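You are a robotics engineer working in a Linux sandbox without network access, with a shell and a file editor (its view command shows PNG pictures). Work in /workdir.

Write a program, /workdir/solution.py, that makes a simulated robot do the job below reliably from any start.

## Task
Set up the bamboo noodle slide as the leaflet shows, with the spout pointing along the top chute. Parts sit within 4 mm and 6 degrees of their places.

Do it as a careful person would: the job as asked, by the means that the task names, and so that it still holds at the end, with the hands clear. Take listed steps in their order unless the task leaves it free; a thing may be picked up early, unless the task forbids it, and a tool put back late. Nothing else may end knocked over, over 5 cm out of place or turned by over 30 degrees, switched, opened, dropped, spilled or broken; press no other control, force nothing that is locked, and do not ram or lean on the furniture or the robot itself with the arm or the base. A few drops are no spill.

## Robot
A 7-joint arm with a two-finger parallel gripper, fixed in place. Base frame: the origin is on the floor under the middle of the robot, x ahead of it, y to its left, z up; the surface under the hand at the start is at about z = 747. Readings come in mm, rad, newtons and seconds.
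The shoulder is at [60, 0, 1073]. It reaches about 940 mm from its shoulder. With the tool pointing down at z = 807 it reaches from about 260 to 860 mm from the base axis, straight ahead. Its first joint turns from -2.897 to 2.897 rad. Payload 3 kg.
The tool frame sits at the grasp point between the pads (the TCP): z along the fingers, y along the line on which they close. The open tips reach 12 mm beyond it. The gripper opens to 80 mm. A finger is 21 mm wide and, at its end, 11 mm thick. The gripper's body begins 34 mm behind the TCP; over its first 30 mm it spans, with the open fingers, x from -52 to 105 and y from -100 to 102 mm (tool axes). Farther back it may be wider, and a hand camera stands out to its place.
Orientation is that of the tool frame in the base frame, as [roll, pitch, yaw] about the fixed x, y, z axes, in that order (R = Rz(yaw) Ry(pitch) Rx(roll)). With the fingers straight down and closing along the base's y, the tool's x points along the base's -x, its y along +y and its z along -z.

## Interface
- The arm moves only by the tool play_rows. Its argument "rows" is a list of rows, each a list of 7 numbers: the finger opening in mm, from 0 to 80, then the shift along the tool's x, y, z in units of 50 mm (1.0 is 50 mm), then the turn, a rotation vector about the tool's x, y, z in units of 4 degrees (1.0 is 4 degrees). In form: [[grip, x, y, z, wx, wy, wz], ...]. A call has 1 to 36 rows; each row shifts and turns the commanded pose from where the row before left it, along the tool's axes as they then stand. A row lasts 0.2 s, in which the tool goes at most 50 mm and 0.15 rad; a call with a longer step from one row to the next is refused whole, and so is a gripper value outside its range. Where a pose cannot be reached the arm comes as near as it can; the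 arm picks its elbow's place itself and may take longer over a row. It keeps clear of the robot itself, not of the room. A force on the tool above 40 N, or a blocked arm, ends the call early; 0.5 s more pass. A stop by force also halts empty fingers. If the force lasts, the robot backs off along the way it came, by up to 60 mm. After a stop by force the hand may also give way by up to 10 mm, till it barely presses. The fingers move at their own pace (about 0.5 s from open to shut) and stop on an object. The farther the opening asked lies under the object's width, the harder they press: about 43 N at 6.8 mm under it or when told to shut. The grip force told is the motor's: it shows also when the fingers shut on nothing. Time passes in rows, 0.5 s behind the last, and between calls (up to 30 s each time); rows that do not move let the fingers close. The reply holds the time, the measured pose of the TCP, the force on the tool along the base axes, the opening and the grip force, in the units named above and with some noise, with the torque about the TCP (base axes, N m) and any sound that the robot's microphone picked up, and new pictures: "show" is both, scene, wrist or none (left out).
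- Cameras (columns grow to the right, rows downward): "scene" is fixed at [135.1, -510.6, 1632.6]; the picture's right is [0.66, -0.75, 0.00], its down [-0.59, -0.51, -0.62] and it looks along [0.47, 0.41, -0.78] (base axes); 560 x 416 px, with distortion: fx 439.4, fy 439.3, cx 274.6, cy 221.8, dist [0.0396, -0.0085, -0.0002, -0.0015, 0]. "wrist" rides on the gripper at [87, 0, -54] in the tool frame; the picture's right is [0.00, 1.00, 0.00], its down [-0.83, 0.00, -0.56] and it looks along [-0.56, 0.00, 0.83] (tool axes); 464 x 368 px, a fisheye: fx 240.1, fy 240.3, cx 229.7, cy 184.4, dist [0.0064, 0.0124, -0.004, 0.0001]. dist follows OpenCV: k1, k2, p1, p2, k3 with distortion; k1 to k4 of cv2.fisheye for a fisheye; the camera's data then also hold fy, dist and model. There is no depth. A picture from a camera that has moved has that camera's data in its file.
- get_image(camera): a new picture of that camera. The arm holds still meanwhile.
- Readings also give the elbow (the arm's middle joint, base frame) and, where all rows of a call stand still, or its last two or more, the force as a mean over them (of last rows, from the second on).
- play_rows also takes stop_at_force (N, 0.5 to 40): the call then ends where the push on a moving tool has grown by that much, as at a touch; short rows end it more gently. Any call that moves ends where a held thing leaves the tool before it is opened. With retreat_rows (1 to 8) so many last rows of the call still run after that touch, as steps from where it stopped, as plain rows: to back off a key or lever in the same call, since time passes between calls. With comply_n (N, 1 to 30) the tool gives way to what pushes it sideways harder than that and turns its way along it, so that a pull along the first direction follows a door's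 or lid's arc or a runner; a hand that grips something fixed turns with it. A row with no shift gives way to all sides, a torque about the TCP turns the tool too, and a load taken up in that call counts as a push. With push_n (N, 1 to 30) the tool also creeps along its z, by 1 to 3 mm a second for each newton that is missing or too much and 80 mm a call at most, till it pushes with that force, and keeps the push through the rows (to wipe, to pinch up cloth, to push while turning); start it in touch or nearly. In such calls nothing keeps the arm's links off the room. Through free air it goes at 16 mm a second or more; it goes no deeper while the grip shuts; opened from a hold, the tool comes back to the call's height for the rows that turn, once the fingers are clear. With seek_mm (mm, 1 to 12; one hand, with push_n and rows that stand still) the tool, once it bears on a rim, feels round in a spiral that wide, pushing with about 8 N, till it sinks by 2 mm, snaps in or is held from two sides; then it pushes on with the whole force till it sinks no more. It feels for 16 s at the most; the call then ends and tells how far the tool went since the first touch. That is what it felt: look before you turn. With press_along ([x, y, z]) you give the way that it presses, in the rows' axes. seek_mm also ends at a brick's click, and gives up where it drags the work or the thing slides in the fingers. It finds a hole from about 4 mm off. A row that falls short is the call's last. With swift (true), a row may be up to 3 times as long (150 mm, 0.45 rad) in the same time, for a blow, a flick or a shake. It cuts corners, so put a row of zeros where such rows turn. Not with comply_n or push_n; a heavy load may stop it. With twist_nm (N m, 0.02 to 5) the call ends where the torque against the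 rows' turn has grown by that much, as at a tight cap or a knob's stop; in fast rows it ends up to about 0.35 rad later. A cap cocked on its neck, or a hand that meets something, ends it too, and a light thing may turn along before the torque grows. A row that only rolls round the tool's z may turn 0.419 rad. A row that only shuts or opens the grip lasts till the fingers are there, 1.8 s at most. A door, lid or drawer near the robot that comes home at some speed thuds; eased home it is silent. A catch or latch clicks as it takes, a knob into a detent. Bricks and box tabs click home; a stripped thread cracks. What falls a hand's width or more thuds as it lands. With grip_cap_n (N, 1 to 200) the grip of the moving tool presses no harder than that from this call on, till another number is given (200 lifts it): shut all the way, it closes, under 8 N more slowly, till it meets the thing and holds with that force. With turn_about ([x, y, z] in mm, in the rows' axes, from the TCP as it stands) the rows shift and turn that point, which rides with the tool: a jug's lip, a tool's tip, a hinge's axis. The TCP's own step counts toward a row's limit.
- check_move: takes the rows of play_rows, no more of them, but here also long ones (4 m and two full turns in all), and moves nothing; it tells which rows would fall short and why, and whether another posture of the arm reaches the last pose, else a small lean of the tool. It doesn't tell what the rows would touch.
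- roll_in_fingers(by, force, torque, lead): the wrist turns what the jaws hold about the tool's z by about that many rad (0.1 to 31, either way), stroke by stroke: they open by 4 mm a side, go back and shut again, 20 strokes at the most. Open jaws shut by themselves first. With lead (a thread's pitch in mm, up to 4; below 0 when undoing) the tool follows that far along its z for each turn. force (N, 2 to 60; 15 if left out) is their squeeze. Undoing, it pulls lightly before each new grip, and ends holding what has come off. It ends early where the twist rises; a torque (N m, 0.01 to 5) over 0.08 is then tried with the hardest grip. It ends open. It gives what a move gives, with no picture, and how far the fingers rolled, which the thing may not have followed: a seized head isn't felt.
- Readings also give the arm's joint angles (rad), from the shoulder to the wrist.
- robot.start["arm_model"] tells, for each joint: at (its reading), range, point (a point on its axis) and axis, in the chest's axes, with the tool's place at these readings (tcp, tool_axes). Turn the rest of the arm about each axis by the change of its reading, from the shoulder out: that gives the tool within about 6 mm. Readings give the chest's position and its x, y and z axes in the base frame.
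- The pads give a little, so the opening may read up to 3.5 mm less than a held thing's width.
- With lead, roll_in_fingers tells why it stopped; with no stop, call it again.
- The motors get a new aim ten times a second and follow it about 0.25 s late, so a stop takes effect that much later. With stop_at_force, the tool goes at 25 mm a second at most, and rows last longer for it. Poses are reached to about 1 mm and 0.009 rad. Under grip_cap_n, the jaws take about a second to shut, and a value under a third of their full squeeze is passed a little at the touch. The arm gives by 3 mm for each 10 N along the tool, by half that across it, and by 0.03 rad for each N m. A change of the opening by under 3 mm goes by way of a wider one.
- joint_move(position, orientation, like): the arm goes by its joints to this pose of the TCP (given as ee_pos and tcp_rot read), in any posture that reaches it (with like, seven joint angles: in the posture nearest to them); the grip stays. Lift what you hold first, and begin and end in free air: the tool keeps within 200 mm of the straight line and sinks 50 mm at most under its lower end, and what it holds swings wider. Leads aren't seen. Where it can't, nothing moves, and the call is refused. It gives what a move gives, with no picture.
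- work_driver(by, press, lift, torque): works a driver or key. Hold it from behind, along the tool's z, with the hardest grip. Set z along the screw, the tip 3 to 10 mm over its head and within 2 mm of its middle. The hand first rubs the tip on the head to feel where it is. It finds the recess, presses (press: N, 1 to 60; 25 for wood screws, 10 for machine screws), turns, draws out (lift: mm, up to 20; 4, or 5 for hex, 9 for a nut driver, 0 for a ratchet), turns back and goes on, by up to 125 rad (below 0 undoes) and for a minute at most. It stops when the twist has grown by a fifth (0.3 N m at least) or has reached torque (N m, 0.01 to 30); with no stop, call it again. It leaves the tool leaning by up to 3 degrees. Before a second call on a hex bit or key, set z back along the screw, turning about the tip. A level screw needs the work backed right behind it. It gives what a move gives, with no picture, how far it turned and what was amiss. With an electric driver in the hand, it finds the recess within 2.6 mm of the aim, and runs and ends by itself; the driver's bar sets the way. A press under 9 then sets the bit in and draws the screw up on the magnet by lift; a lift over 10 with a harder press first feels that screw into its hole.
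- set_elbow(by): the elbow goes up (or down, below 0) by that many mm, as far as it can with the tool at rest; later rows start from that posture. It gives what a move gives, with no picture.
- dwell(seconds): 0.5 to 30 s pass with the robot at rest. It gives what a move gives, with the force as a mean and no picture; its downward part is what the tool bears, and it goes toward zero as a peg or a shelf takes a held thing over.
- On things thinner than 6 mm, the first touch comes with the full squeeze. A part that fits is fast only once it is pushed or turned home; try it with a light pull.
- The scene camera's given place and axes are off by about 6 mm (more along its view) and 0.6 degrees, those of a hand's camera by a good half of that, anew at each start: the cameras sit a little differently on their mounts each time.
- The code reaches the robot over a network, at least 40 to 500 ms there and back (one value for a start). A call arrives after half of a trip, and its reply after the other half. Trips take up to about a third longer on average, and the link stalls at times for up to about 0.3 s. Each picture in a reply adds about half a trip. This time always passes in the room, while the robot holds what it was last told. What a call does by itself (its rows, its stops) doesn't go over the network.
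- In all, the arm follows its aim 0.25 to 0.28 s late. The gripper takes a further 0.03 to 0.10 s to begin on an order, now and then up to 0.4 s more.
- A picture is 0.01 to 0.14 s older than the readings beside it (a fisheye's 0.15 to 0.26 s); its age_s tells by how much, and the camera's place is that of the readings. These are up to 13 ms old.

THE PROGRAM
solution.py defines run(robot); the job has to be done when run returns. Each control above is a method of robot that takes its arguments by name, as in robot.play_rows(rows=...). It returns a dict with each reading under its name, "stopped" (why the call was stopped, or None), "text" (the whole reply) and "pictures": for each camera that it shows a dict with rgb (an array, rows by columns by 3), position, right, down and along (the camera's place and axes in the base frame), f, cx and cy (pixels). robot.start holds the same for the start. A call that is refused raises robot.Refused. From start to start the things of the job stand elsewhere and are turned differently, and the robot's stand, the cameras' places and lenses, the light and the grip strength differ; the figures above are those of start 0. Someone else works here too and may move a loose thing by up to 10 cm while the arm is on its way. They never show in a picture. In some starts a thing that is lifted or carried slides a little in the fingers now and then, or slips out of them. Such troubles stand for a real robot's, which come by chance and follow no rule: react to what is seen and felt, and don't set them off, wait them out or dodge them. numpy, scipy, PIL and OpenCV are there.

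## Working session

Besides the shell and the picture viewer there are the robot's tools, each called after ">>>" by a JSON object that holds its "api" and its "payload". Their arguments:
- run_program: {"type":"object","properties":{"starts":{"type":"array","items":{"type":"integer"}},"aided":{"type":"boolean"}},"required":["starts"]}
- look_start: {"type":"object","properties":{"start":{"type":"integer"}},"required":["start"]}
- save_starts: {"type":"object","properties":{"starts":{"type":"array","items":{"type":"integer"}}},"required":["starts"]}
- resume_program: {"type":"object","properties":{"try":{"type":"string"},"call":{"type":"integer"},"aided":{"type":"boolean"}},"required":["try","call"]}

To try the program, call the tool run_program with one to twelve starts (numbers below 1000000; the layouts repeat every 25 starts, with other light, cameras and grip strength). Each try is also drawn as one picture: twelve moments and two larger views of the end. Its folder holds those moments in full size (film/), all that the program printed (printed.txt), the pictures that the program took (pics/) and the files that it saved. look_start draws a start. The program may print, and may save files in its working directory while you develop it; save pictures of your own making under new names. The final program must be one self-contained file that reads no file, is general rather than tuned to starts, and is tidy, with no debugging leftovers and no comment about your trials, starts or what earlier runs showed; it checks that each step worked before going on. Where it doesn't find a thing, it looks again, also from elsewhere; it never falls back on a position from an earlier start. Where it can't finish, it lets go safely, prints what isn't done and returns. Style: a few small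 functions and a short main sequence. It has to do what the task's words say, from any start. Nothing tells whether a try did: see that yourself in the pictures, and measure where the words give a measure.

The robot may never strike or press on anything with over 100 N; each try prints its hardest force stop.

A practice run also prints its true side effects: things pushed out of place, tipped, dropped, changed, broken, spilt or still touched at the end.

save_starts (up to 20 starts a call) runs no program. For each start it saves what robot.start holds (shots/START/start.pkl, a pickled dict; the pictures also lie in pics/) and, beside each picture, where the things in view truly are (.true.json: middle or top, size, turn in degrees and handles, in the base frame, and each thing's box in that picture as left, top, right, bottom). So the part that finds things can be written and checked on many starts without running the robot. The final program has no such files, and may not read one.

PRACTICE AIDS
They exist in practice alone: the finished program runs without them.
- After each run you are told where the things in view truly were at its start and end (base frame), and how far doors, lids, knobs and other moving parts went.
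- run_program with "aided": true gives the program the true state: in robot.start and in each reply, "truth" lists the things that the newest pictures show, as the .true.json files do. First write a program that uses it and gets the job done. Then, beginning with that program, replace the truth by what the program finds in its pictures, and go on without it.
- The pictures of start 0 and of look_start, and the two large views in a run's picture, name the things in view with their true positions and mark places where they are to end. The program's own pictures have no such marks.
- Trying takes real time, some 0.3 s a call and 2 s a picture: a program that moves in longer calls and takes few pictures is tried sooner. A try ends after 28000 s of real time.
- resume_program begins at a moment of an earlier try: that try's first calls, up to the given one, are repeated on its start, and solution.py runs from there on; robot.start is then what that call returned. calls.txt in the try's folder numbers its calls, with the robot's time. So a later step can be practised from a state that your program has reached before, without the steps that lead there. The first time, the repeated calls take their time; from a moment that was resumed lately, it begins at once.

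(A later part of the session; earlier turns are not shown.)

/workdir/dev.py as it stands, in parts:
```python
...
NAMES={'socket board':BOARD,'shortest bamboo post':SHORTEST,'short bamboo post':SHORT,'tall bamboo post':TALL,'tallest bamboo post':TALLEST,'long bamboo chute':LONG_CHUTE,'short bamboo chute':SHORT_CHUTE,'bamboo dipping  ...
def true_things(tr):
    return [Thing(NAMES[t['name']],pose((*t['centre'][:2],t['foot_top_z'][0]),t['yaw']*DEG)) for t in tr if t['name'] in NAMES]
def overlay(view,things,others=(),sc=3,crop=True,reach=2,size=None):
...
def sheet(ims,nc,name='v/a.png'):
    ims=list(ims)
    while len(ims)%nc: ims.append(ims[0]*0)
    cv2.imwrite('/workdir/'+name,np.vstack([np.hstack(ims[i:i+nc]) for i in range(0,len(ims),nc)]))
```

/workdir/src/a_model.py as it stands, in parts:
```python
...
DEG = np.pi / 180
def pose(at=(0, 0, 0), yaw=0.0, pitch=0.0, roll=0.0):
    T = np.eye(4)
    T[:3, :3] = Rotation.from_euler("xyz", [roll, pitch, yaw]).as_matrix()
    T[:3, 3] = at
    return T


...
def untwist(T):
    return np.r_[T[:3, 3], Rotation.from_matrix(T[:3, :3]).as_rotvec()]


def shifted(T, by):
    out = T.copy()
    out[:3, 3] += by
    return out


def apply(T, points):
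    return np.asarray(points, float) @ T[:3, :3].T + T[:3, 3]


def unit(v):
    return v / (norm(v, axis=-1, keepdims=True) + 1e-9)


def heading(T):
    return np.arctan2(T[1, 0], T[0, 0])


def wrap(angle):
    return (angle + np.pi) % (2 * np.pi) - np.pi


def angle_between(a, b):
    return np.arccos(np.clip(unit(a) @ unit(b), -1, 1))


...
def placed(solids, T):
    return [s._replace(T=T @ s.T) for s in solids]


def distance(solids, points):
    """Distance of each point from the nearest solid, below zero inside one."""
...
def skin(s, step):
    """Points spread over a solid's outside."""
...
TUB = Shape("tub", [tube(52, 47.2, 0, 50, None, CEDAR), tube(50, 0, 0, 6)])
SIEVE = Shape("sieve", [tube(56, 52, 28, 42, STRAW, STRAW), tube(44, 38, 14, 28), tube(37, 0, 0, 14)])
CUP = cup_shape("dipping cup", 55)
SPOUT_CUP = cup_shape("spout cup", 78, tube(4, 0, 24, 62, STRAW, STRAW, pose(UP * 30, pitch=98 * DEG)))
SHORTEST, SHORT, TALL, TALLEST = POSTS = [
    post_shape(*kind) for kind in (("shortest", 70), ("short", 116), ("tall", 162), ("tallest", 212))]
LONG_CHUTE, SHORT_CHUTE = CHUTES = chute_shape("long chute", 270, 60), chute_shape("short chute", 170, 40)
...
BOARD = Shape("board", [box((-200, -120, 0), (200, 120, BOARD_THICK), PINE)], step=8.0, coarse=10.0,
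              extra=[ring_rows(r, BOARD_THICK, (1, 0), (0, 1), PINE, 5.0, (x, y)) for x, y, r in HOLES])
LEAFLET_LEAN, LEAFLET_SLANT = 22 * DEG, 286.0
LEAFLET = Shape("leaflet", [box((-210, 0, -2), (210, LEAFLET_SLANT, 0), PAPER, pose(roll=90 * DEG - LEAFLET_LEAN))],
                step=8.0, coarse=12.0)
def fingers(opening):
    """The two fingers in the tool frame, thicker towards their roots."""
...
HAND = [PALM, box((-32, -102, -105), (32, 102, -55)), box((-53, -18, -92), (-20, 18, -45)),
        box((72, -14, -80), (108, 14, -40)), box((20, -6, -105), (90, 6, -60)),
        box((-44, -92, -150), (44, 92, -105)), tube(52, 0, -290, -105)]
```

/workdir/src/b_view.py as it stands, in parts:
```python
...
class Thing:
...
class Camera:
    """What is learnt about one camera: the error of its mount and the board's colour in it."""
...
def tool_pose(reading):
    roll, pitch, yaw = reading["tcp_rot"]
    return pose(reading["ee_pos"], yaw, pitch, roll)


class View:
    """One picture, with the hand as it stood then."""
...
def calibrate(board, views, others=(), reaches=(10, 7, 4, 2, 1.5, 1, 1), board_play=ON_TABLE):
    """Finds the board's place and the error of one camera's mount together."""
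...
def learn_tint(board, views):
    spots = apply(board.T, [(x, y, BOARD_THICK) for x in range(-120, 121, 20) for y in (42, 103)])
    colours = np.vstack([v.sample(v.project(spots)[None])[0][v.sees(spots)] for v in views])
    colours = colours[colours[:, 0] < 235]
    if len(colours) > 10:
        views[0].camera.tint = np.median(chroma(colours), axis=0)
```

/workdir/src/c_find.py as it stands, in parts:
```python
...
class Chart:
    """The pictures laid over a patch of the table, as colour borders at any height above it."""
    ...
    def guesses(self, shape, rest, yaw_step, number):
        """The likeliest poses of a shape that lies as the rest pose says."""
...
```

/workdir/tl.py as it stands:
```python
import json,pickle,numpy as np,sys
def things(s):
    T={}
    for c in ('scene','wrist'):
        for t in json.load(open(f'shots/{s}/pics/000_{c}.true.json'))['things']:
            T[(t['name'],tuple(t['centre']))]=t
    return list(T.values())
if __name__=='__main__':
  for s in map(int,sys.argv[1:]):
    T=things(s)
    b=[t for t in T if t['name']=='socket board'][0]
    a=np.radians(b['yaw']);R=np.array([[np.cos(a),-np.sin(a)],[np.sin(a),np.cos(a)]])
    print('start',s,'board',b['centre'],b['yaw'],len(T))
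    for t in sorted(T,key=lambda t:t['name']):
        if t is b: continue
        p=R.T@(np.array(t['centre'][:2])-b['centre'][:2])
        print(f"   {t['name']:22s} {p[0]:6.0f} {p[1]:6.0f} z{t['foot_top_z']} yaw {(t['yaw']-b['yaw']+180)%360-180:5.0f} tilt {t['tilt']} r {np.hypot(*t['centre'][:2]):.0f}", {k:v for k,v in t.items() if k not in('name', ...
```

```bash
cd /workdir && cat > t6.py <<'EOF'
from dev import *
import tl
def truth(s):
    TT=true_things(tl.things(s))
    for t in TT:
        if t.shape is SPOUT_CUP: t.T=t.T@pose((-19,0,0))
    return TT
for s in map(int,sys.argv[1:]):
    L=pickle.load(open(f'runs/008_start{s}/log.pkl','rb'));cam=Camera();V=[View(r,'wrist',cam) for r in L[1:]]
    TT=truth(s);b=[t for t in TT if t.shape is BOARD][0]
    t0=time.time()
    board=Thing(BOARD,b.T@pose((3,-3,0),0.01));learn_tint(board,V);calibrate(board,V);learn_tint(board,V)
    chart=Chart(V[:7],board.T@pose((0,90,0)),680,360)
    print('start',s,round(time.time()-t0,1))
    found=[board]
    for shape,n,step,rest in ((TUB,1,360,0),(SIEVE,1,360,0),(LONG_CHUTE,2,3,0),(SHORT_CHUTE,1,3,0),(SPOUT_CUP,1,15,0),(CUP,2,360,0),(TALLEST,1,360,4),(TALL,2,360,4),(SHORT,2,360,4),(SHORTEST,2,360,0)):
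        t0=time.time()
        G=chart.guesses(shape,pose(UP*rest),step,n+4);t1=time.time()
        out=[]
        for g in G:
            f=fit(g,V[:7],found,reaches=(5,3,2,1))
            d,k=min((norm((f.thing.T-t.T)[:2,3]),i) for i,t in enumerate(TT) if t.shape is shape)
            out.append(f"{'*' if d<5 else ' '}{f.support:.2f}/{f.count}/{d:.0f}"+(f"/{wrap(heading(f.thing.T)-heading(TT[k].T))/DEG:.0f}" if step<360 else ''))
        print(f'  {shape.name:14s} {t1-t0:.1f}+{time.time()-t1:.1f}s',' '.join(out))
EOF
python t6.py 0 5 14
```

```text
start 0 0.9
  tub            0.4+0.2s *0.99/751/1
  sieve          0.4+0.3s *0.89/1407/0
  long chute     6.7+2.5s *0.75/1670/1/-0 *0.69/1374/3/-0  0.44/1496/82/178  0.36/1631/80/178  0.38/1701/82/178  0.16/1796/49/-0
  short chute    4.7+1.1s  0.61/1118/79/-178  0.54/872/80/-1  0.46/830/76/-1  0.36/769/72/-1 *0.67/1146/3/0
  spout cup      1.2+0.5s *0.60/307/1/-0  0.11/233/116/-4
  dipping cup    0.0+0.5s *0.73/237/1 *0.81/828/0  0.29/264/127
  tallest post   0.4+1.9s *0.52/999/1  0.04/713/310  0.07/704/326  0.08/969/151  0.10/759/140
  tall post      0.2+1.9s *0.55/801/2 *0.53/1105/1  0.08/359/344  0.11/1055/59  0.07/817/172  0.18/994/111
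  short post     0.2+1.6s *0.58/808/0 *0.41/1055/1  0.12/635/73  0.15/931/56  0.15/713/169  0.15/992/57
  shortest post  0.2+1.2s *0.58/503/1 *0.52/848/2  0.10/838/117  0.10/595/193  0.10/813/113  0.21/333/487
start 5 0.6
  tub            0.2+0.1s *0.85/749/2
  sieve          0.2+0.2s *0.79/1317/2
  long chute     4.9+1.8s *0.59/1859/3/0 *0.51/913/0/0  0.46/847/16/0  0.41/958/12/0  0.58/1853/14/0  0.46/1870/9/0
  short chute    4.4+1.0s  0.34/455/121/173  0.41/503/117/-9  0.44/593/124/-9  0.55/722/139/-9  0.55/1278/109/174
  spout cup      1.1+0.4s *0.22/240/1/-128  0.24/251/114/-37
  dipping cup    0.0+0.4s *0.69/830/1 *0.48/258/1  0.22/149/123
  tallest post   0.4+1.8s *0.49/1204/1  0.07/409/427  0.06/917/205  0.09/1188/75  0.07/688/348
  tall post      0.1+1.8s *0.50/1083/1 *0.51/832/0  0.08/241/385  0.11/687/128  0.08/456/307  0.16/1163/111
  short post     0.2+1.4s *0.59/631/2  0.17/223/279 *0.41/1065/1  0.22/148/359  0.15/174/293  0.14/983/57
  shortest post  0.2+1.1s *0.46/282/2  0.31/113/217  0.17/150/137 *0.44/646/1  0.11/506/284  0.09/842/244
start 14 0.6
  tub            0.3+0.1s *0.84/736/1
  sieve          0.3+0.2s *0.83/1296/2
  long chute     4.9+1.6s *0.68/1750/2/-0 *0.53/499/2/-0  0.47/463/15/-0  0.50/1782/10/-0  0.30/411/65/178  0.42/1803/20/-0
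  short chute    4.2+0.9s  0.57/255/118/-175  0.48/266/118/-175 *0.64/946/3/0  0.40/248/121/-175  0.34/312/128/3
  spout cup      1.2+1.2s  0.21/222/79/-81  0.16/382/189/-85 *0.42/198/2/-3  0.10/272/945/-134  0.08/214/42/-86
  dipping cup    0.0+1.0s *0.66/362/2 *0.61/252/1  0.38/148/82  0.22/836/859
  tallest post   0.6+2.1s *0.49/926/3  0.08/772/132  0.03/613/350  0.06/258/527  0.09/745/175
  tall post      0.2+1.9s *0.46/748/2 *0.44/1093/2  0.09/234/424  0.11/1039/54  0.05/657/236  0.07/777/87
  short post     0.2+1.6s *0.48/773/2 *0.34/1052/3  0.07/216/318  0.11/591/127  0.13/532/87  0.14/167/414
  shortest post  0.2+1.2s *0.53/534/2 *0.36/844/2  0.09/771/88  0.09/834/88  0.25/184/377  0.09/624/183
```

```bash
cd /workdir && cat > src/d_plan.py <<'EOF'


# ---------------------------------------------------------------- where the hand can go

SHOULDER = np.array([60.0, 0.0, 1073.0])
UPPER_ARM, FOREARM, FOREARM_KINK, WRIST_BEHIND, WRIST_ASIDE = 326.6, 392.8, 12.1 * DEG, 214.0, 88.0
DOWNWARD = np.diag([-1.0, 1, -1, 1])
HAND_POINTS = np.vstack([skin(s, 60) for s in HAND + fingers(80)])


def hand_pose(at, yaw=0.0, lean=0.0, roll=0.0):
    """Fingers down and leaning towards the yaw's direction, with the camera on the opposite side."""
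    return pose(at, yaw, -lean, roll) @ DOWNWARD


def posture(T):
    """The arm's stretch and its three wrist angles for a tool pose, with the elbow up."""
    z = T[:3, 2]
    wrist = behind = T[:3, 3] - WRIST_BEHIND * z - SHOULDER
    for _ in range(4):
        stretch = norm(wrist)
        bend = np.arccos(min(1, (stretch ** 2 + FOREARM ** 2 - UPPER_ARM ** 2) / (2 * stretch * FOREARM)))
        rise, ahead = np.arcsin(wrist[2] / stretch) - bend - FOREARM_KINK, unit(wrist * [1, 1, 0])
        forearm, above = np.cos(rise) * ahead + np.sin(rise) * UP, np.cos(rise) * UP - np.sin(rise) * ahead
        out = unit(forearm - (forearm @ z) * z)
        wrist = behind - WRIST_ASIDE * out
    roll = wrap(np.arctan2(out @ T[:3, 1], -out @ T[:3, 0]) + 45 * DEG) - 45 * DEG
    return norm(wrist), angle_between(-z + (forearm @ z) * forearm, above), angle_between(forearm, z), roll


def ease(T):
    """Room left to the arm's nearest limit, in degrees or the like."""
    stretch, swivel, bend, roll = posture(T)
    return min((715 - stretch) * 1.2, stretch - 250, 110 - swivel / DEG, 2 * (bend / DEG - 10),
               164 - abs(roll / DEG + 45))


def room(solids, points, T):
    """The gap between solids that ride with the tool and a cloud of points."""
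    near = points[norm(points - T[:3, 3], axis=1) < 330]
    return distance(solids, apply(inv(T), near)).min(initial=100)


def hand_room(T, opening, points):
    return min(room(HAND + fingers(opening), points, T), apply(T, HAND_POINTS)[:, 2].min() - TABLE_Z + 4)


def cloud(things):
    return np.vstack([t.points() for t in things])


def polar(T):
    """Distance, bearing, height, and the hand's three angles with its turn counted as the wrist does."""
    x, y, z = T[:3, 3]
    roll, pitch, yaw = Rotation.from_matrix((T @ DOWNWARD)[:3, :3]).as_euler("xyz")
    bearing, wrist = np.arctan2(y, x), posture(T)[3]
    return np.array([np.hypot(x, y), bearing, z, wrap(yaw - bearing + wrist) - wrist, -pitch, roll])


def from_polar(c):
    return hand_pose((c[0] * np.cos(c[1]), c[0] * np.sin(c[1]), c[2]), c[1] + c[3], c[4], c[5])


def sweep(a, b, step=30.0):
    """Poses from one polar place to another, each within one row of the last."""
    d = np.abs(b - a)
    n = int(max(norm([d[0], d[1] * max(a[0], b[0]), d[2]]) / step, (abs((b - a)[[1, 3]].sum()) + norm(d[4:])) / 0.12)) + 1
    return [from_polar(a + (b - a) * (i + 1) / n) for i in range(n)]


def route(start, goal, solids, points):
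    """A way up, across and down that keeps the solids clear; in a pinch it draws the arm in."""
    a, b, ways = polar(start), polar(goal), []
    for height, drawn_in in product(np.arange(max(a[2], b[2]), 1300, 30), (False, True)):
        stops = [np.r_[c[:2], height, c[3:]] for c in (a, b)]
        if drawn_in:
            stops[1:1] = [np.r_[min(c[0], 600), c[1:]] for c in stops]
        across = [T for p, q in zip(stops, stops[1:]) for T in sweep(p, q)]
        if min(map(ease, across)) > 4:
            ways.append((min(room(solids, points, T) for T in across), [a, *stops, b]))
            if ways[-1][0] > 25:
                break
    gap, stops = max(ways, key=lambda way: way[0], default=(0, None))
    return [T for p, q in zip(stops, stops[1:]) for T in sweep(p, q)] if gap > 6 else None


# A hold is the tool's pose in a part's frame, with the jaws' opening on the way in and the part's width.
Hold = namedtuple("Hold", "T opening width cost")
Plan = namedtuple("Plan", "hold pick place gap")
LEANS = np.array([0, 12, -12, 24, -24, 35, -35, 45, -45]) * DEG
FREE_SPINS = np.arange(0, 360, 12) * DEG


def holds(shape):
    """The ways to grip a part, but for turns about its upright axis."""
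    if shape in POSTS:
        spots = [((0, 0, shape.height - depth), opening, 26, cost + extra)
                 for depth, cost in ((25, 0), (17, 3)) for opening, extra in ((50, 0), (38, 2))]
    elif shape in CHUTES:
        spots = [((x, 0, CHUTE_RIM - 4 - x * CHUTE_SLOPE), opening, 48, abs(x) / 6 + extra)
                 for x in (0, -25, 25) for opening, extra in ((68, 0), (58, 2))]
    elif shape is TUB:
        spots = [((0, 49.6, shape.height - 4), 30, 5, 0)]
    elif shape is SIEVE:
        spots = [((0, 54, shape.height + 2), 26, 4, 0)]
    else:
        spots = [((0, 0, shape.height - 10), opening, 48, extra) for opening, extra in ((72, 0), (60, 2))]
    yaws = {TUB: (0, np.pi), SIEVE: (0, np.pi), SPOUT_CUP: FREE_SPINS}.get(shape, (0, np.pi) if shape in CHUTES else (0,))
    every = [Hold(hand_pose(at, yaw, lean), opening, width, cost + 12 * lean ** 2)
             for (at, opening, width, cost), yaw, lean in product(spots, yaws, LEANS)]
    return sorted((h for h in every if room(HAND, shape.points, h.T) > 5), key=lambda h: h.cost)


def spins(shape):
    return (0.0,) if shape in (*CHUTES, SPOUT_CUP) else FREE_SPINS


def best_stand(T, shape, hold, points, lift):
    """The roomiest tool pose for a hold on a part at T, as (merit, gap, pose)."""
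    best = (-np.inf, 0, None)
    for spin in spins(shape):
        tool = T @ pose(yaw=spin) @ hold.T
        slack = min(ease(tool), ease(shifted(tool, UP * lift))) if tool[2, 2] < -0.6 else 0
        if slack > 14:
            gap = hand_room(tool, hold.opening, points)
            merit = 16 * np.tanh(gap / 14) + 5 * np.tanh(slack / 30) - 0.3 * abs(polar(tool)[3])
            best = max(best, (merit, gap, tool), key=lambda b: b[0])
    return best


def plan(part, target, others):
    """The best hold for taking a part to its target, or None where the arm can't reach."""
    points, best, top = cloud(others), None, -np.inf
    for hold in holds(part.shape):
        if 42 - hold.cost < top:
            break
        ends = [best_stand(T, part.shape, hold, points, lift_height(T, others)) for T in (part.T, target)]
        merit = sum(e[0] for e in ends) - hold.cost - 3 * max(0, 6 - min(e[1] for e in ends))
        if merit > top:
            best, top = Plan(hold, ends[0][2], ends[1][2], min(e[1] for e in ends)), merit
    return best


def lift_height(T, others):
    """How far a part at T has to rise to pass over its neighbours."""
    points = cloud([t for t in others if t.shape is not LEAFLET])
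    return max(60, points[norm(points[:, :2] - T[:2, 3], axis=1) < 130, 2].max(initial=0) + 15 - T[2, 3])
EOF
cat > t7.py <<'EOF'
from dev import *
import tl
L=pickle.load(open('runs/008_start0/log.pkl','rb'))
for r in L: 
    T=tool_pose(r);p=posture(T);print(np.round(p[0]),np.degrees(p[1:]),np.degrees(r['joint angles'])[[2,4,5,6]],round(ease(T)),np.abs(from_polar(polar(T))-T).max().round(5))
print([ (t['name'],t['centre'],t['size'],t.get('yaw')) for r in L for t in r['truth'] if t['name'] not in NAMES][:6])
EOF
python t7.py; ls runs/008_start0; cat runs/008_start0/printed.txt | tail -30 | cut -c1-600
```

```text
456.0 [ 0.02 54.5  41.46] [ 0.17  0.   53.4  41.48] 78 0.0
469.0 [ 0.06 69.76 -0.05] [-20.23  -0.17  68.7    0.11] 110 0.0
658.0 [ 8.62 86.52 33.03] [-5.79 11.52 85.77 31.28] 68 0.0
628.0 [ 9.97 73.43 71.43] [-18.22  17.88  73.68  66.92] 48 0.0
628.0 [ 0.04 70.9  -0.19] [-18.79   8.31  70.42  -4.98] 105 0.0
604.0 [ 10.49  68.72 -81.23] [-16.21  -4.58  67.21 -84.8 ] 100 0.0
666.0 [  8.15  87.14 -32.19] [-29.79   8.08  86.   -40.79] 58 0.0
475.0 [ 12.46  55.49 -76.09] [-13.12 -11.97  54.37 -76.38] 91 0.0
430.0 [ 24.9   36.69 -79.78] [-10.89 -22.29  35.01 -81.59] 53 0.0
449.0 [21.72 43.68 62.2 ] [-20.    28.07  44.52  57.81] 57 0.0
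[('post holder', [759.0, 0.0, 757.0], [390.0, 48.0, 20.0], -90.0), ('post holder', [759.0, 0.0, 757.0], [390.0, 48.0, 20.0], -90.0)]
calls.txt
film
film.png
log.pkl
pics
printed.txt
solution.py
```

```bash
cd /workdir && grep -rl -i leaflet shots runs start0 2>/dev/null | head; python - <<'EOF'
import json,glob
names={}
for f in glob.glob('shots/*/pics/*.true.json'):
    for t in json.load(open(f))['things']: names[t['name']]=names.get(t['name'],0)+1
print(names)
EOF
python - <<'EOF'
import cv2,numpy as np
ims=[cv2.imread(f'/workdir/shots/{s}/pics/000_scene.png') for s in (1,3,5,14,17,24)]
cv2.imwrite('/workdir/v/a.png',np.vstack([np.hstack(ims[:3]),np.hstack(ims[3:])]))
EOF
```

```text
runs/007_start5/log.pkl
runs/008_start14/log.pkl
{'socket board': 50, 'shortest bamboo post': 100, 'short bamboo post': 100, 'tall bamboo post': 100, 'tallest bamboo post': 50, 'long bamboo chute': 100, 'short bamboo chute': 50, 'bamboo dipping cup': 100, 'bamboo spout cup': 50, 'small cedar tub': 50, 'woven noodle sieve': 50}
```

View /workdir/v/a.png

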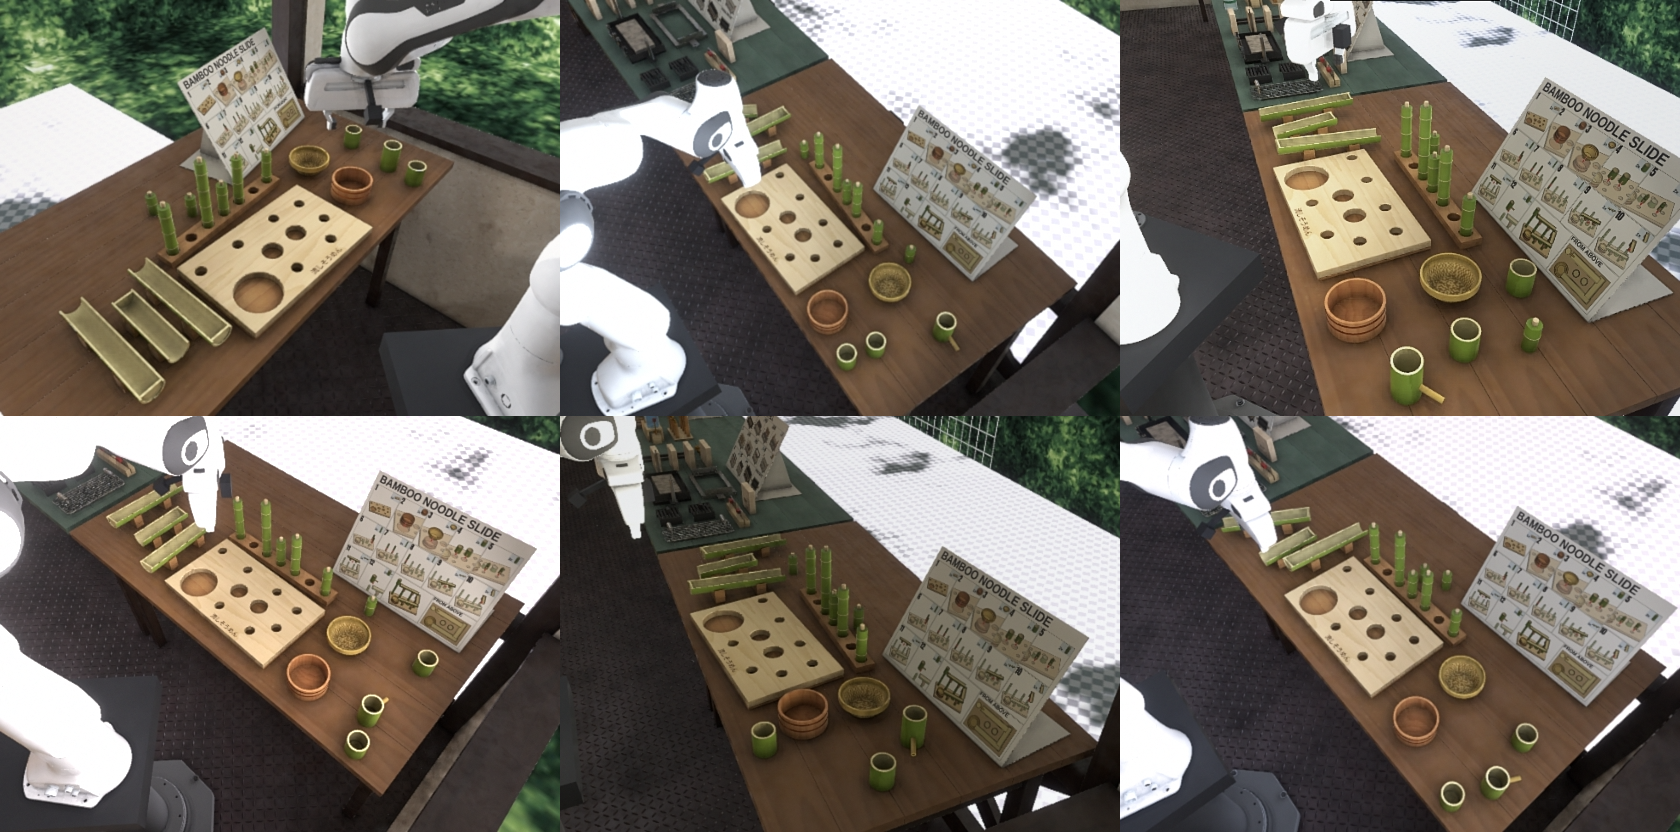

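```bash
cd /workdir && cat > t8.py <<'EOF'
from dev import *
import tl
ims=[]
for s in (0,1,2,3,4,5,6,7,9,14,17,24):
    L=pickle.load(open(f'runs/008_start{s}/log.pkl','rb'));cam=Camera();V=[View(r,'wrist',cam) for r in L[1:]]
    TT=true_things(tl.things(s));b=[t for t in TT if t.shape is BOARD][0]
    board=Thing(BOARD,b.T.copy());learn_tint(board,V);calibrate(board,V);learn_tint(board,V)
    t0=time.time()
    chart=Chart(V[:7],board.T@pose((250,280,0)),300,150)
    G=chart.guesses(LEAFLET,np.eye(4),4,6)
    F=sorted([fit(g,V[:7],[t for t in TT if t is not b],reaches=(15,10,5,3,2)) for g in G],key=lambda f:-f.support)
    print(s,round(time.time()-t0,1),[(round(f.support,2),(untwist(inv(board.T)@f.thing.T)[[0,1,5]]*[1,1,57.3]).round().tolist()) for f in F[:3]], F[0].thing.T[:2,3],heading(F[0].thing.T)/DEG)
    ims.append(overlay(V[4],[F[0].thing],sc=1,crop=False,reach=4))
sheet(ims,4)
EOF
python t8.py
```

```text
0 3.6 [(0.66, [346.0, 235.0, -2.0]), (0.64, [421.0, 232.0, -2.0]), (0.59, [475.0, 230.0, -2.0])] [ 824.55 -347.03] -92.4122707625956
1 3.0 [(0.71, [307.0, 307.0, 14.0]), (0.61, [433.0, 338.0, 14.0]), (0.59, [384.0, 326.0, 14.0])] [817.41 391.79] -33.397195124179696
2 2.7 [(0.68, [322.0, 287.0, -11.0]), (0.64, [402.0, 272.0, -11.0]), (0.48, [203.0, 310.0, -11.0])] [802.23 415.25] -55.798489250157864
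3 2.9 [(0.8, [247.0, 294.0, 1.0]), (0.52, [324.0, 295.0, 1.0]), (0.51, [220.0, 293.0, 1.0])] [861.33 -72.28] -86.69477183199174
4 2.8 [(0.78, [308.0, 272.0, 3.0]), (0.67, [384.0, 276.0, 3.0]), (0.47, [183.0, 266.0, 3.0])] [681.83 379.41] -42.087011345744855
5 3.1 [(0.64, [269.0, 294.0, -1.0]), (0.57, [442.0, 291.0, -1.0]), (0.57, [399.0, 291.0, -1.0])] [647.47 450.12] -43.5711122675136
6 2.5 [(0.67, [341.0, 304.0, 5.0]), (0.66, [415.0, 310.0, 5.0]), (0.63, [363.0, 305.0, 5.0])] [832.54 336.95] -40.746701859280016
7 1.9 [(0.71, [317.0, 234.0, 5.0]), (0.0, [360.0, 382.0, 144.0]), (0.0, [338.0, 322.0, 148.0])] [756.99 384.02] -42.608428582528354
9 2.4 [(0.75, [284.0, 245.0, -5.0]), (0.64, [324.0, 241.0, -5.0]), (0.63, [414.0, 234.0, -5.0])] [812.07 429.79] -47.0978057675171
14 2.4 [(0.76, [319.0, 266.0, 1.0]), (0.42, [196.0, 264.0, 1.0]), (0.0, [342.0, 367.0, 152.0])] [797.28 391.9 ] -45.75934446512326
17 2.7 [(0.69, [423.0, 251.0, 1.0]), (0.66, [385.0, 250.0, 1.0]), (0.64, [465.0, 251.0, 1.0])] [ 911.53 -252.6 ] -83.20004868429011
24 2.4 [(0.75, [334.0, 268.0, 2.0]), (0.66, [412.0, 271.0, 2.0]), (0.42, [209.0, 264.0, 2.0])] [ 904.06 -326.37] -88.60262261643226
```

View /workdir/v/a.png

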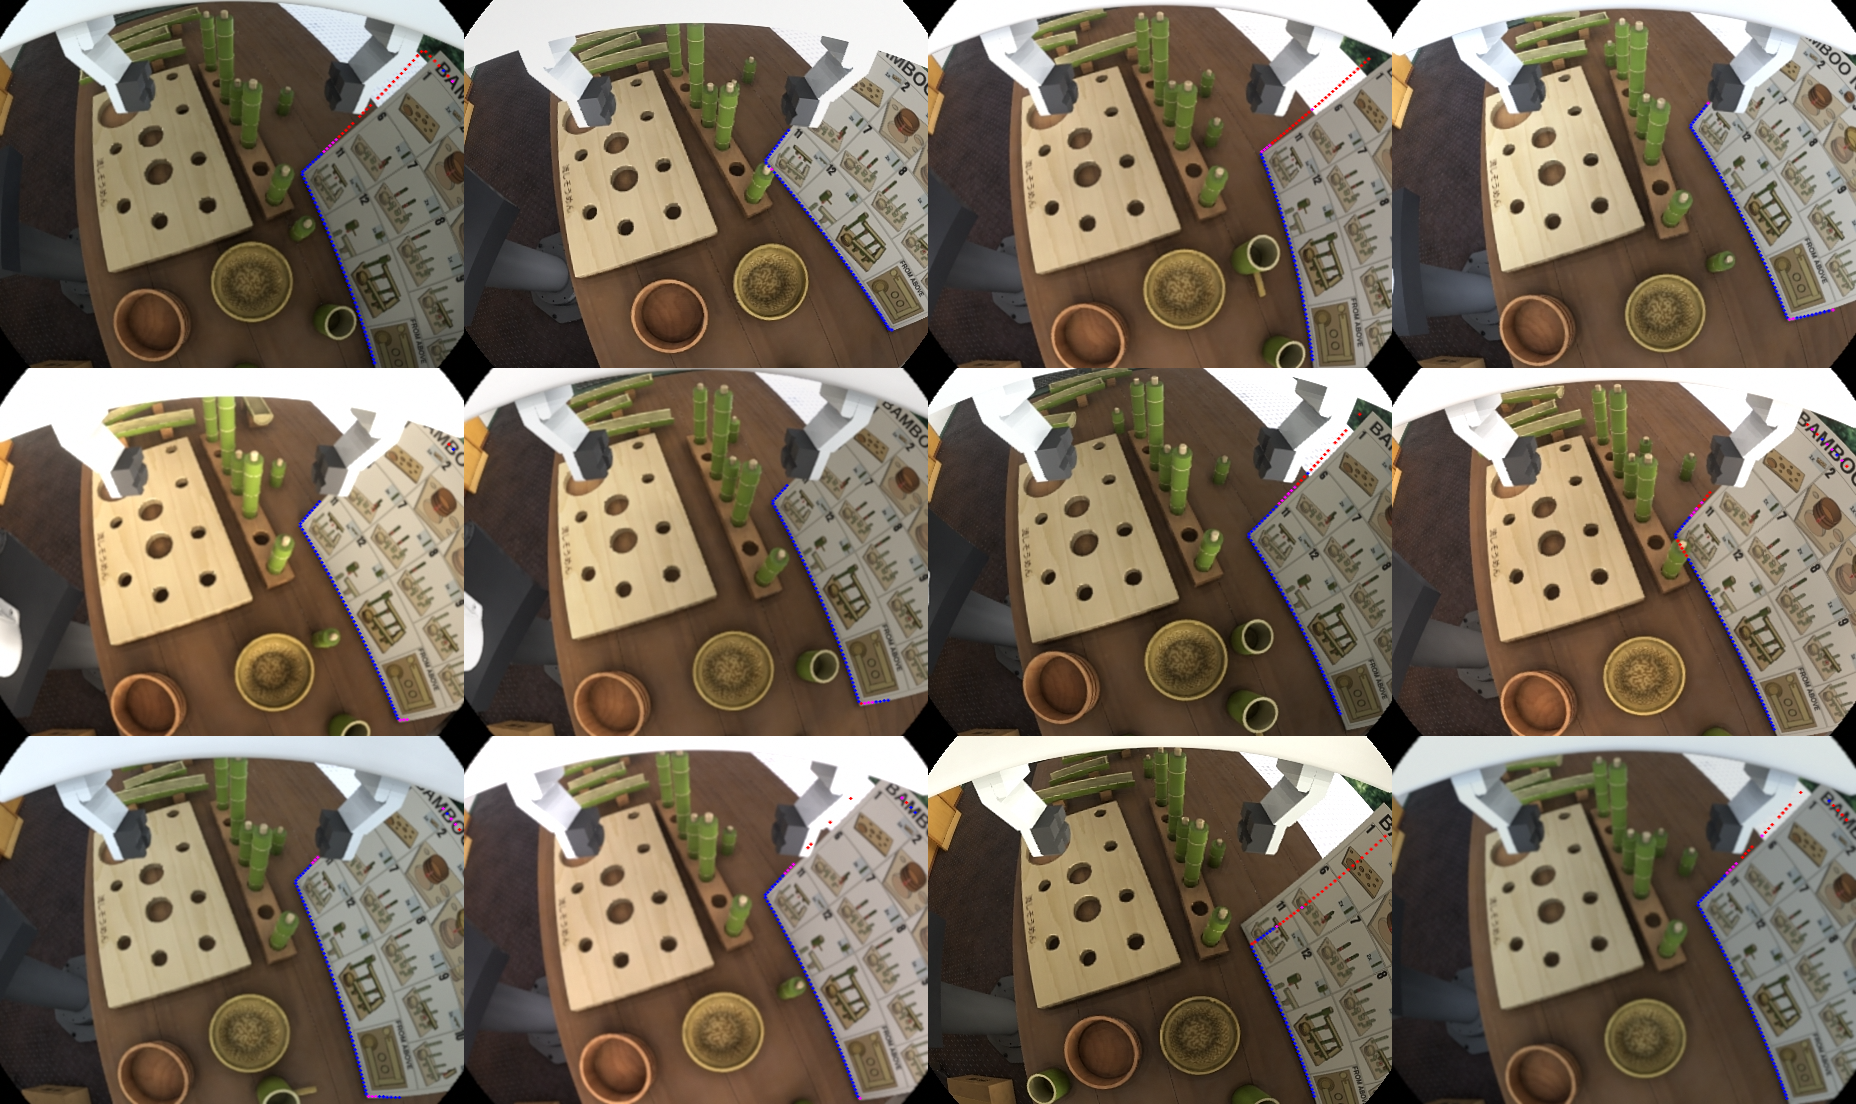

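```bash
cd /workdir && cat > t8.py <<'EOF'
from dev import *
import tl
ims=[]
for s in (0,1,2,3,4,5,6,7,9,14,17,24):
    L=pickle.load(open(f'runs/008_start{s}/log.pkl','rb'));cam=Camera();V=[View(r,'wrist',cam) for r in L[1:]]
    TT=true_things(tl.things(s));b=[t for t in TT if t.shape is BOARD][0];O=[t for t in TT if t is not b]
    board=Thing(BOARD,b.T.copy());learn_tint(board,V);calibrate(board,V);learn_tint(board,V)
    sv=View(L[0],'scene',Camera());learn_tint(board,[sv]);calibrate(board,[sv],O,reaches=(20,15,10,5,3,2),board_play=np.ones(6)*1e-5);learn_tint(board,[sv])
    t0=time.time()
    chart=Chart(V[:7],board.T@pose((250,280,0)),300,150)
    G=chart.guesses(LEAFLET,np.eye(4),4,3)
    F=sorted([fit(Thing(LEAFLET,g.T@pose(roll=r*DEG)),V[:7],O,reaches=(25,15,10,5,3,2),play=np.array([30,30,.01,.1,1e-4,.2]),pivot=g.T) for g in G for r in (0,8,)],key=lambda f:-f.support)
    print(s,round(time.time()-t0,1),[(round(f.support,2),(untwist(inv(board.T)@f.thing.T)[[0,1,3,5]]*[1,1,57.3,57.3]).round().tolist()) for f in F[:3]], [(t['centre'],t['size']) for r in L for t in r['truth'] if 'leaf' in t['name']][:1])
    ims.append(overlay(sv,[F[0].thing],sc=1,crop=False,reach=4))
sheet(ims,4)
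EOF
python t8.py
```

```text
0 3.0 [(0.78, [347.0, 235.0, -7.0, -2.0]), (0.78, [346.0, 235.0, -7.0, -2.0]), (0.61, [473.0, 230.0, 3.0, -2.0])] []
1 3.2 [(0.77, [307.0, 307.0, -5.0, 14.0]), (0.71, [307.0, 307.0, 1.0, 14.0]), (0.59, [384.0, 326.0, -7.0, 14.0])] []
2 2.8 [(0.73, [324.0, 287.0, -7.0, -10.0]), (0.72, [324.0, 287.0, -7.0, -11.0]), (0.48, [202.0, 310.0, 1.0, -11.0])] []
3 3.0 [(0.82, [247.0, 293.0, -5.0, 1.0]), (0.81, [247.0, 293.0, -5.0, 1.0]), (0.53, [324.0, 295.0, 6.0, 1.0])] []
4 3.2 [(0.79, [308.0, 272.0, -3.0, 3.0]), (0.79, [308.0, 272.0, -2.0, 3.0]), (0.0, [315.0, 340.0, 0.0, 156.0])] []
5 3.9 [(0.7, [269.0, 294.0, -6.0, -1.0]), (0.67, [269.0, 294.0, 3.0, -1.0]), (0.57, [398.0, 292.0, 13.0, -1.0])] []
6 3.3 [(0.78, [341.0, 303.0, -6.0, 5.0]), (0.68, [419.0, 310.0, -7.0, 5.0]), (0.67, [341.0, 303.0, 0.0, 5.0])] []
7 2.1 [(0.77, [317.0, 234.0, -6.0, 5.0]), (0.67, [317.0, 234.0, 4.0, 5.0]), (0.0, [360.0, 382.0, 0.0, 144.0])] []
9 2.2 [(0.79, [284.0, 245.0, -4.0, -5.0]), (0.71, [284.0, 245.0, 2.0, -5.0]), (0.0, [302.0, 317.0, 0.0, 156.0])] []
14 2.3 [(0.76, [319.0, 266.0, -0.0, 1.0]), (0.75, [320.0, 266.0, -6.0, 1.0]), (0.0, [343.0, 368.0, 0.0, 152.0])] [([863.0, 458.0, 880.0], [420.0, 193.0, 265.0])]
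17 2.6 [(0.8, [383.0, 250.0, -6.0, 1.0]), (0.78, [384.0, 250.0, -6.0, 1.0]), (0.55, [342.0, 250.0, -13.0, 1.0])] []
24 2.4 [(0.79, [334.0, 268.0, -5.0, 2.0]), (0.76, [334.0, 268.0, -5.0, 2.0]), (0.0, [375.0, 400.0, -0.0, 144.0])] []
```

View /workdir/v/a.png

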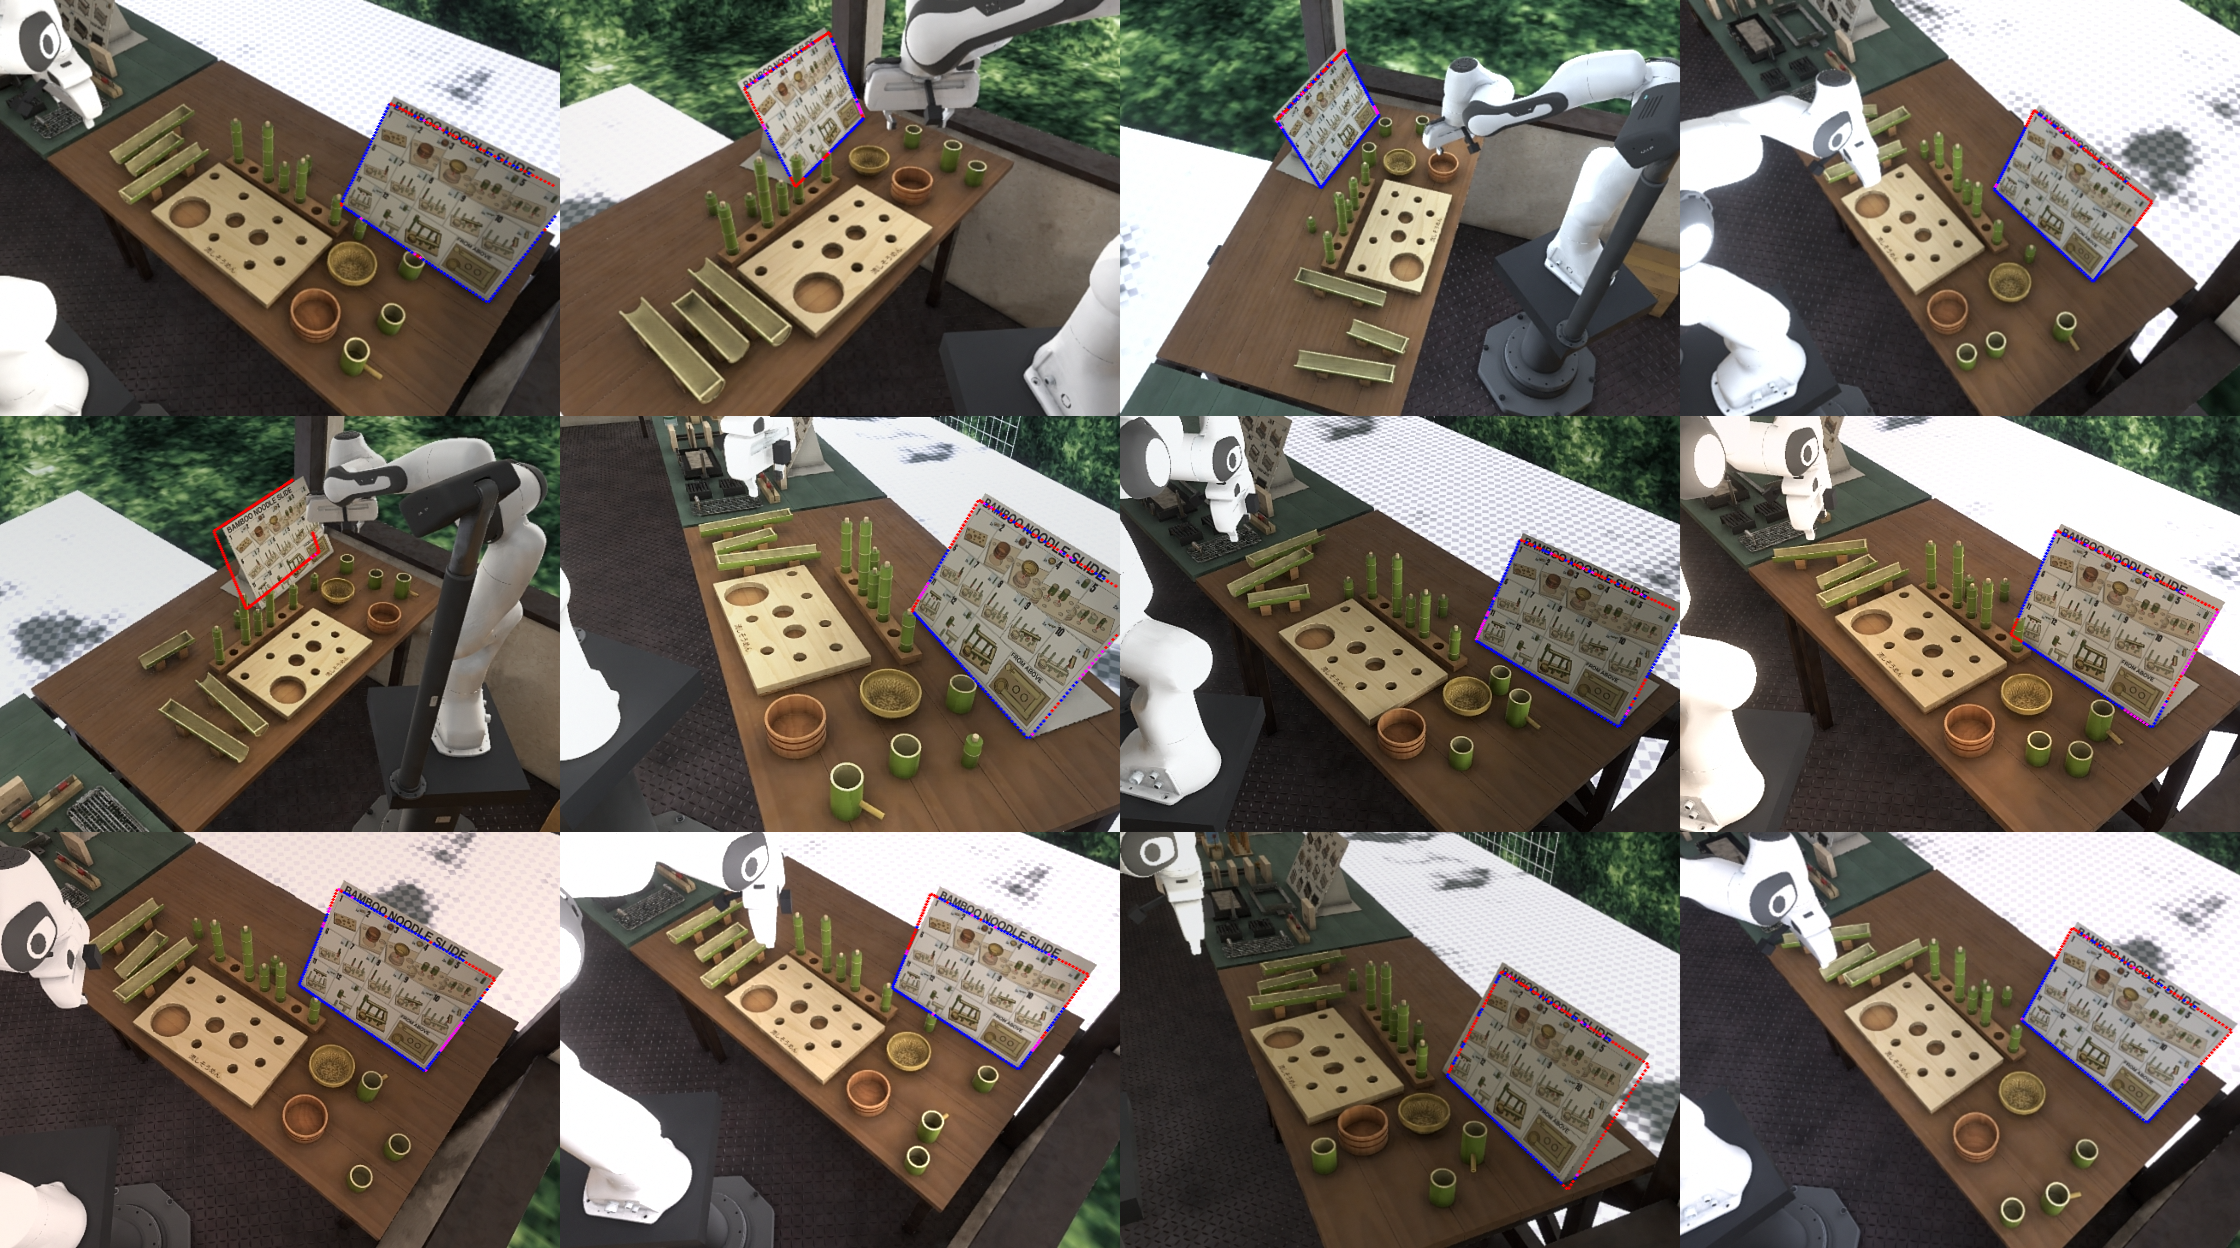

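```bash
cd /workdir && sed -i 's/LEAFLET_LEAN, LEAFLET_SLANT = 22 \* DEG, 286.0/LEAFLET_LEAN, LEAFLET_SLANT = 28 * DEG, 297.0/' src/a_model.py && cat >> src/a_model.py <<'EOF'

# The leaflet's steps: the part, and its pose in the board's frame.
STEPS = [(TUB, pose((-125, -55, 0))), (SIEVE, pose((-125, -55, 22))), (CUP, pose((-20, 3, 0))), (CUP, pose((60, 3, 0))),
         (SHORTEST, pose((-20, -70, 0))), (SHORTEST, pose((100, -70, 0))),
         (SHORT, pose((145, -15, 0))), (SHORT, pose((145, 65, 0))),
         (TALL, pose((60, 75, 0))), (TALL, pose((-60, 75, 0))), (TALLEST, pose((-170, 75, 0))),
         (LONG_CHUTE, pose((40, -70, 58), 180 * DEG)), (SHORT_CHUTE, pose((145, 25, 104), -90 * DEG)),
         (LONG_CHUTE, pose((0, 75, 150))), (SPOUT_CUP, pose((-170, 75, 200)))]
EOF
cat >> dev.py <<'EOF'
LEAF={0:(347,235,-2),1:(307,307,14),2:(324,287,-10),3:(247,293,1),4:(308,272,3),5:(269,294,-1),6:(341,303,5),7:(317,234,5),9:(284,245,-5),14:(320,266,1),17:(383,250,1),24:(334,268,2)}
def fixed_truth(tr):
    TT=true_things(tr)
    for t in TT:
        if t.shape is SPOUT_CUP: t.T=t.T@pose((-19,0,0))
    return TT
def layout(s):
    import tl
    TT=fixed_truth(tl.things(s%25));b=[t for t in TT if t.shape is BOARD][0]
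    x,y,a=LEAF.get(s%25,(320,265,0))
    return b,[t for t in TT if t is not b],Thing(LEAFLET,b.T@pose((x,y,0),a*DEG))
EOF
cat > t9.py <<'EOF'
from dev import *
for s in map(int,sys.argv[1:]):
    b,P,leaf=layout(s);loose=list(P);out=[];t0=time.time();T=hand_pose((500,200,1050),0.4)
    for shape,spot in STEPS:
        target=b.T@spot
        C=[(plan(p,target,[b,leaf]+[o for o in P if o is not p]),p) for p in loose if p.shape is shape]
        pl,p=max(C,key=lambda c:c[0].gap if c[0] else -99)
        if pl is None: out.append(f'{shape.name}:NONE r{norm(p.T[:2,3]):.0f}')
        else:
            O=cloud([b,leaf]+[o for o in P if o is not p])
            r=route(pl.pick,pl.place,HAND+fingers(pl.hold.width)+placed(shape.solids,inv(pl.pick)@p.T),O)
            if pl.gap<9 or r is None or abs(polar(pl.pick)[4])>.5: out.append(f'{shape.name}:{pl.gap:.0f}/{polar(pl.pick)[4]/DEG:.0f}'+(' NOROUTE' if r is None else ''))
        p.T=target;loose.remove(p)
    print(s,round(time.time()-t0),'s',' | '.join(out),flush=True)
EOF
export OMP_NUM_THREADS=1; (python t9.py 0 1 2 3 4 5 6 7 8 9 10 11 12 > /tmp/o1 &  python t9.py 13 14 15 16 17 18 19 20 21 22 23 24 > /tmp/o2; wait); cat /tmp/o1 /tmp/o2
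```

```text
Still running in the background as job /tmp/bash_jobs.1000/d1bfdd111a81 (pid 2022).
```

```bash
cat /tmp/o1 /tmp/o2
```

```text
0 247 s tub:8/-0 | sieve:6/-12 | dipping cup:7/-0 | dipping cup:6/12 | short post:-3/12 | long chute:9/-0 | short chute:2/-0
1 269 s tub:8/-0 | sieve:7/-0 | dipping cup:7/-0 | dipping cup:7/-0 | shortest post:0/-35 | shortest post:-15/24 | short post:-3/12 | long chute:4/-0 | short chute:2/-0
13 250 s tub:8/-0 | sieve:7/-0 | dipping cup:7/-0 | dipping cup:4/24 | shortest post:-1/-0 | shortest post:-4/-12 | short post:-3/12 | short chute:8/-0
14 270 s tub:7/-12 | sieve:7/-0 | dipping cup:7/-0 | dipping cup:6/12 | shortest post:-12/-12 | short post:-3/12
```

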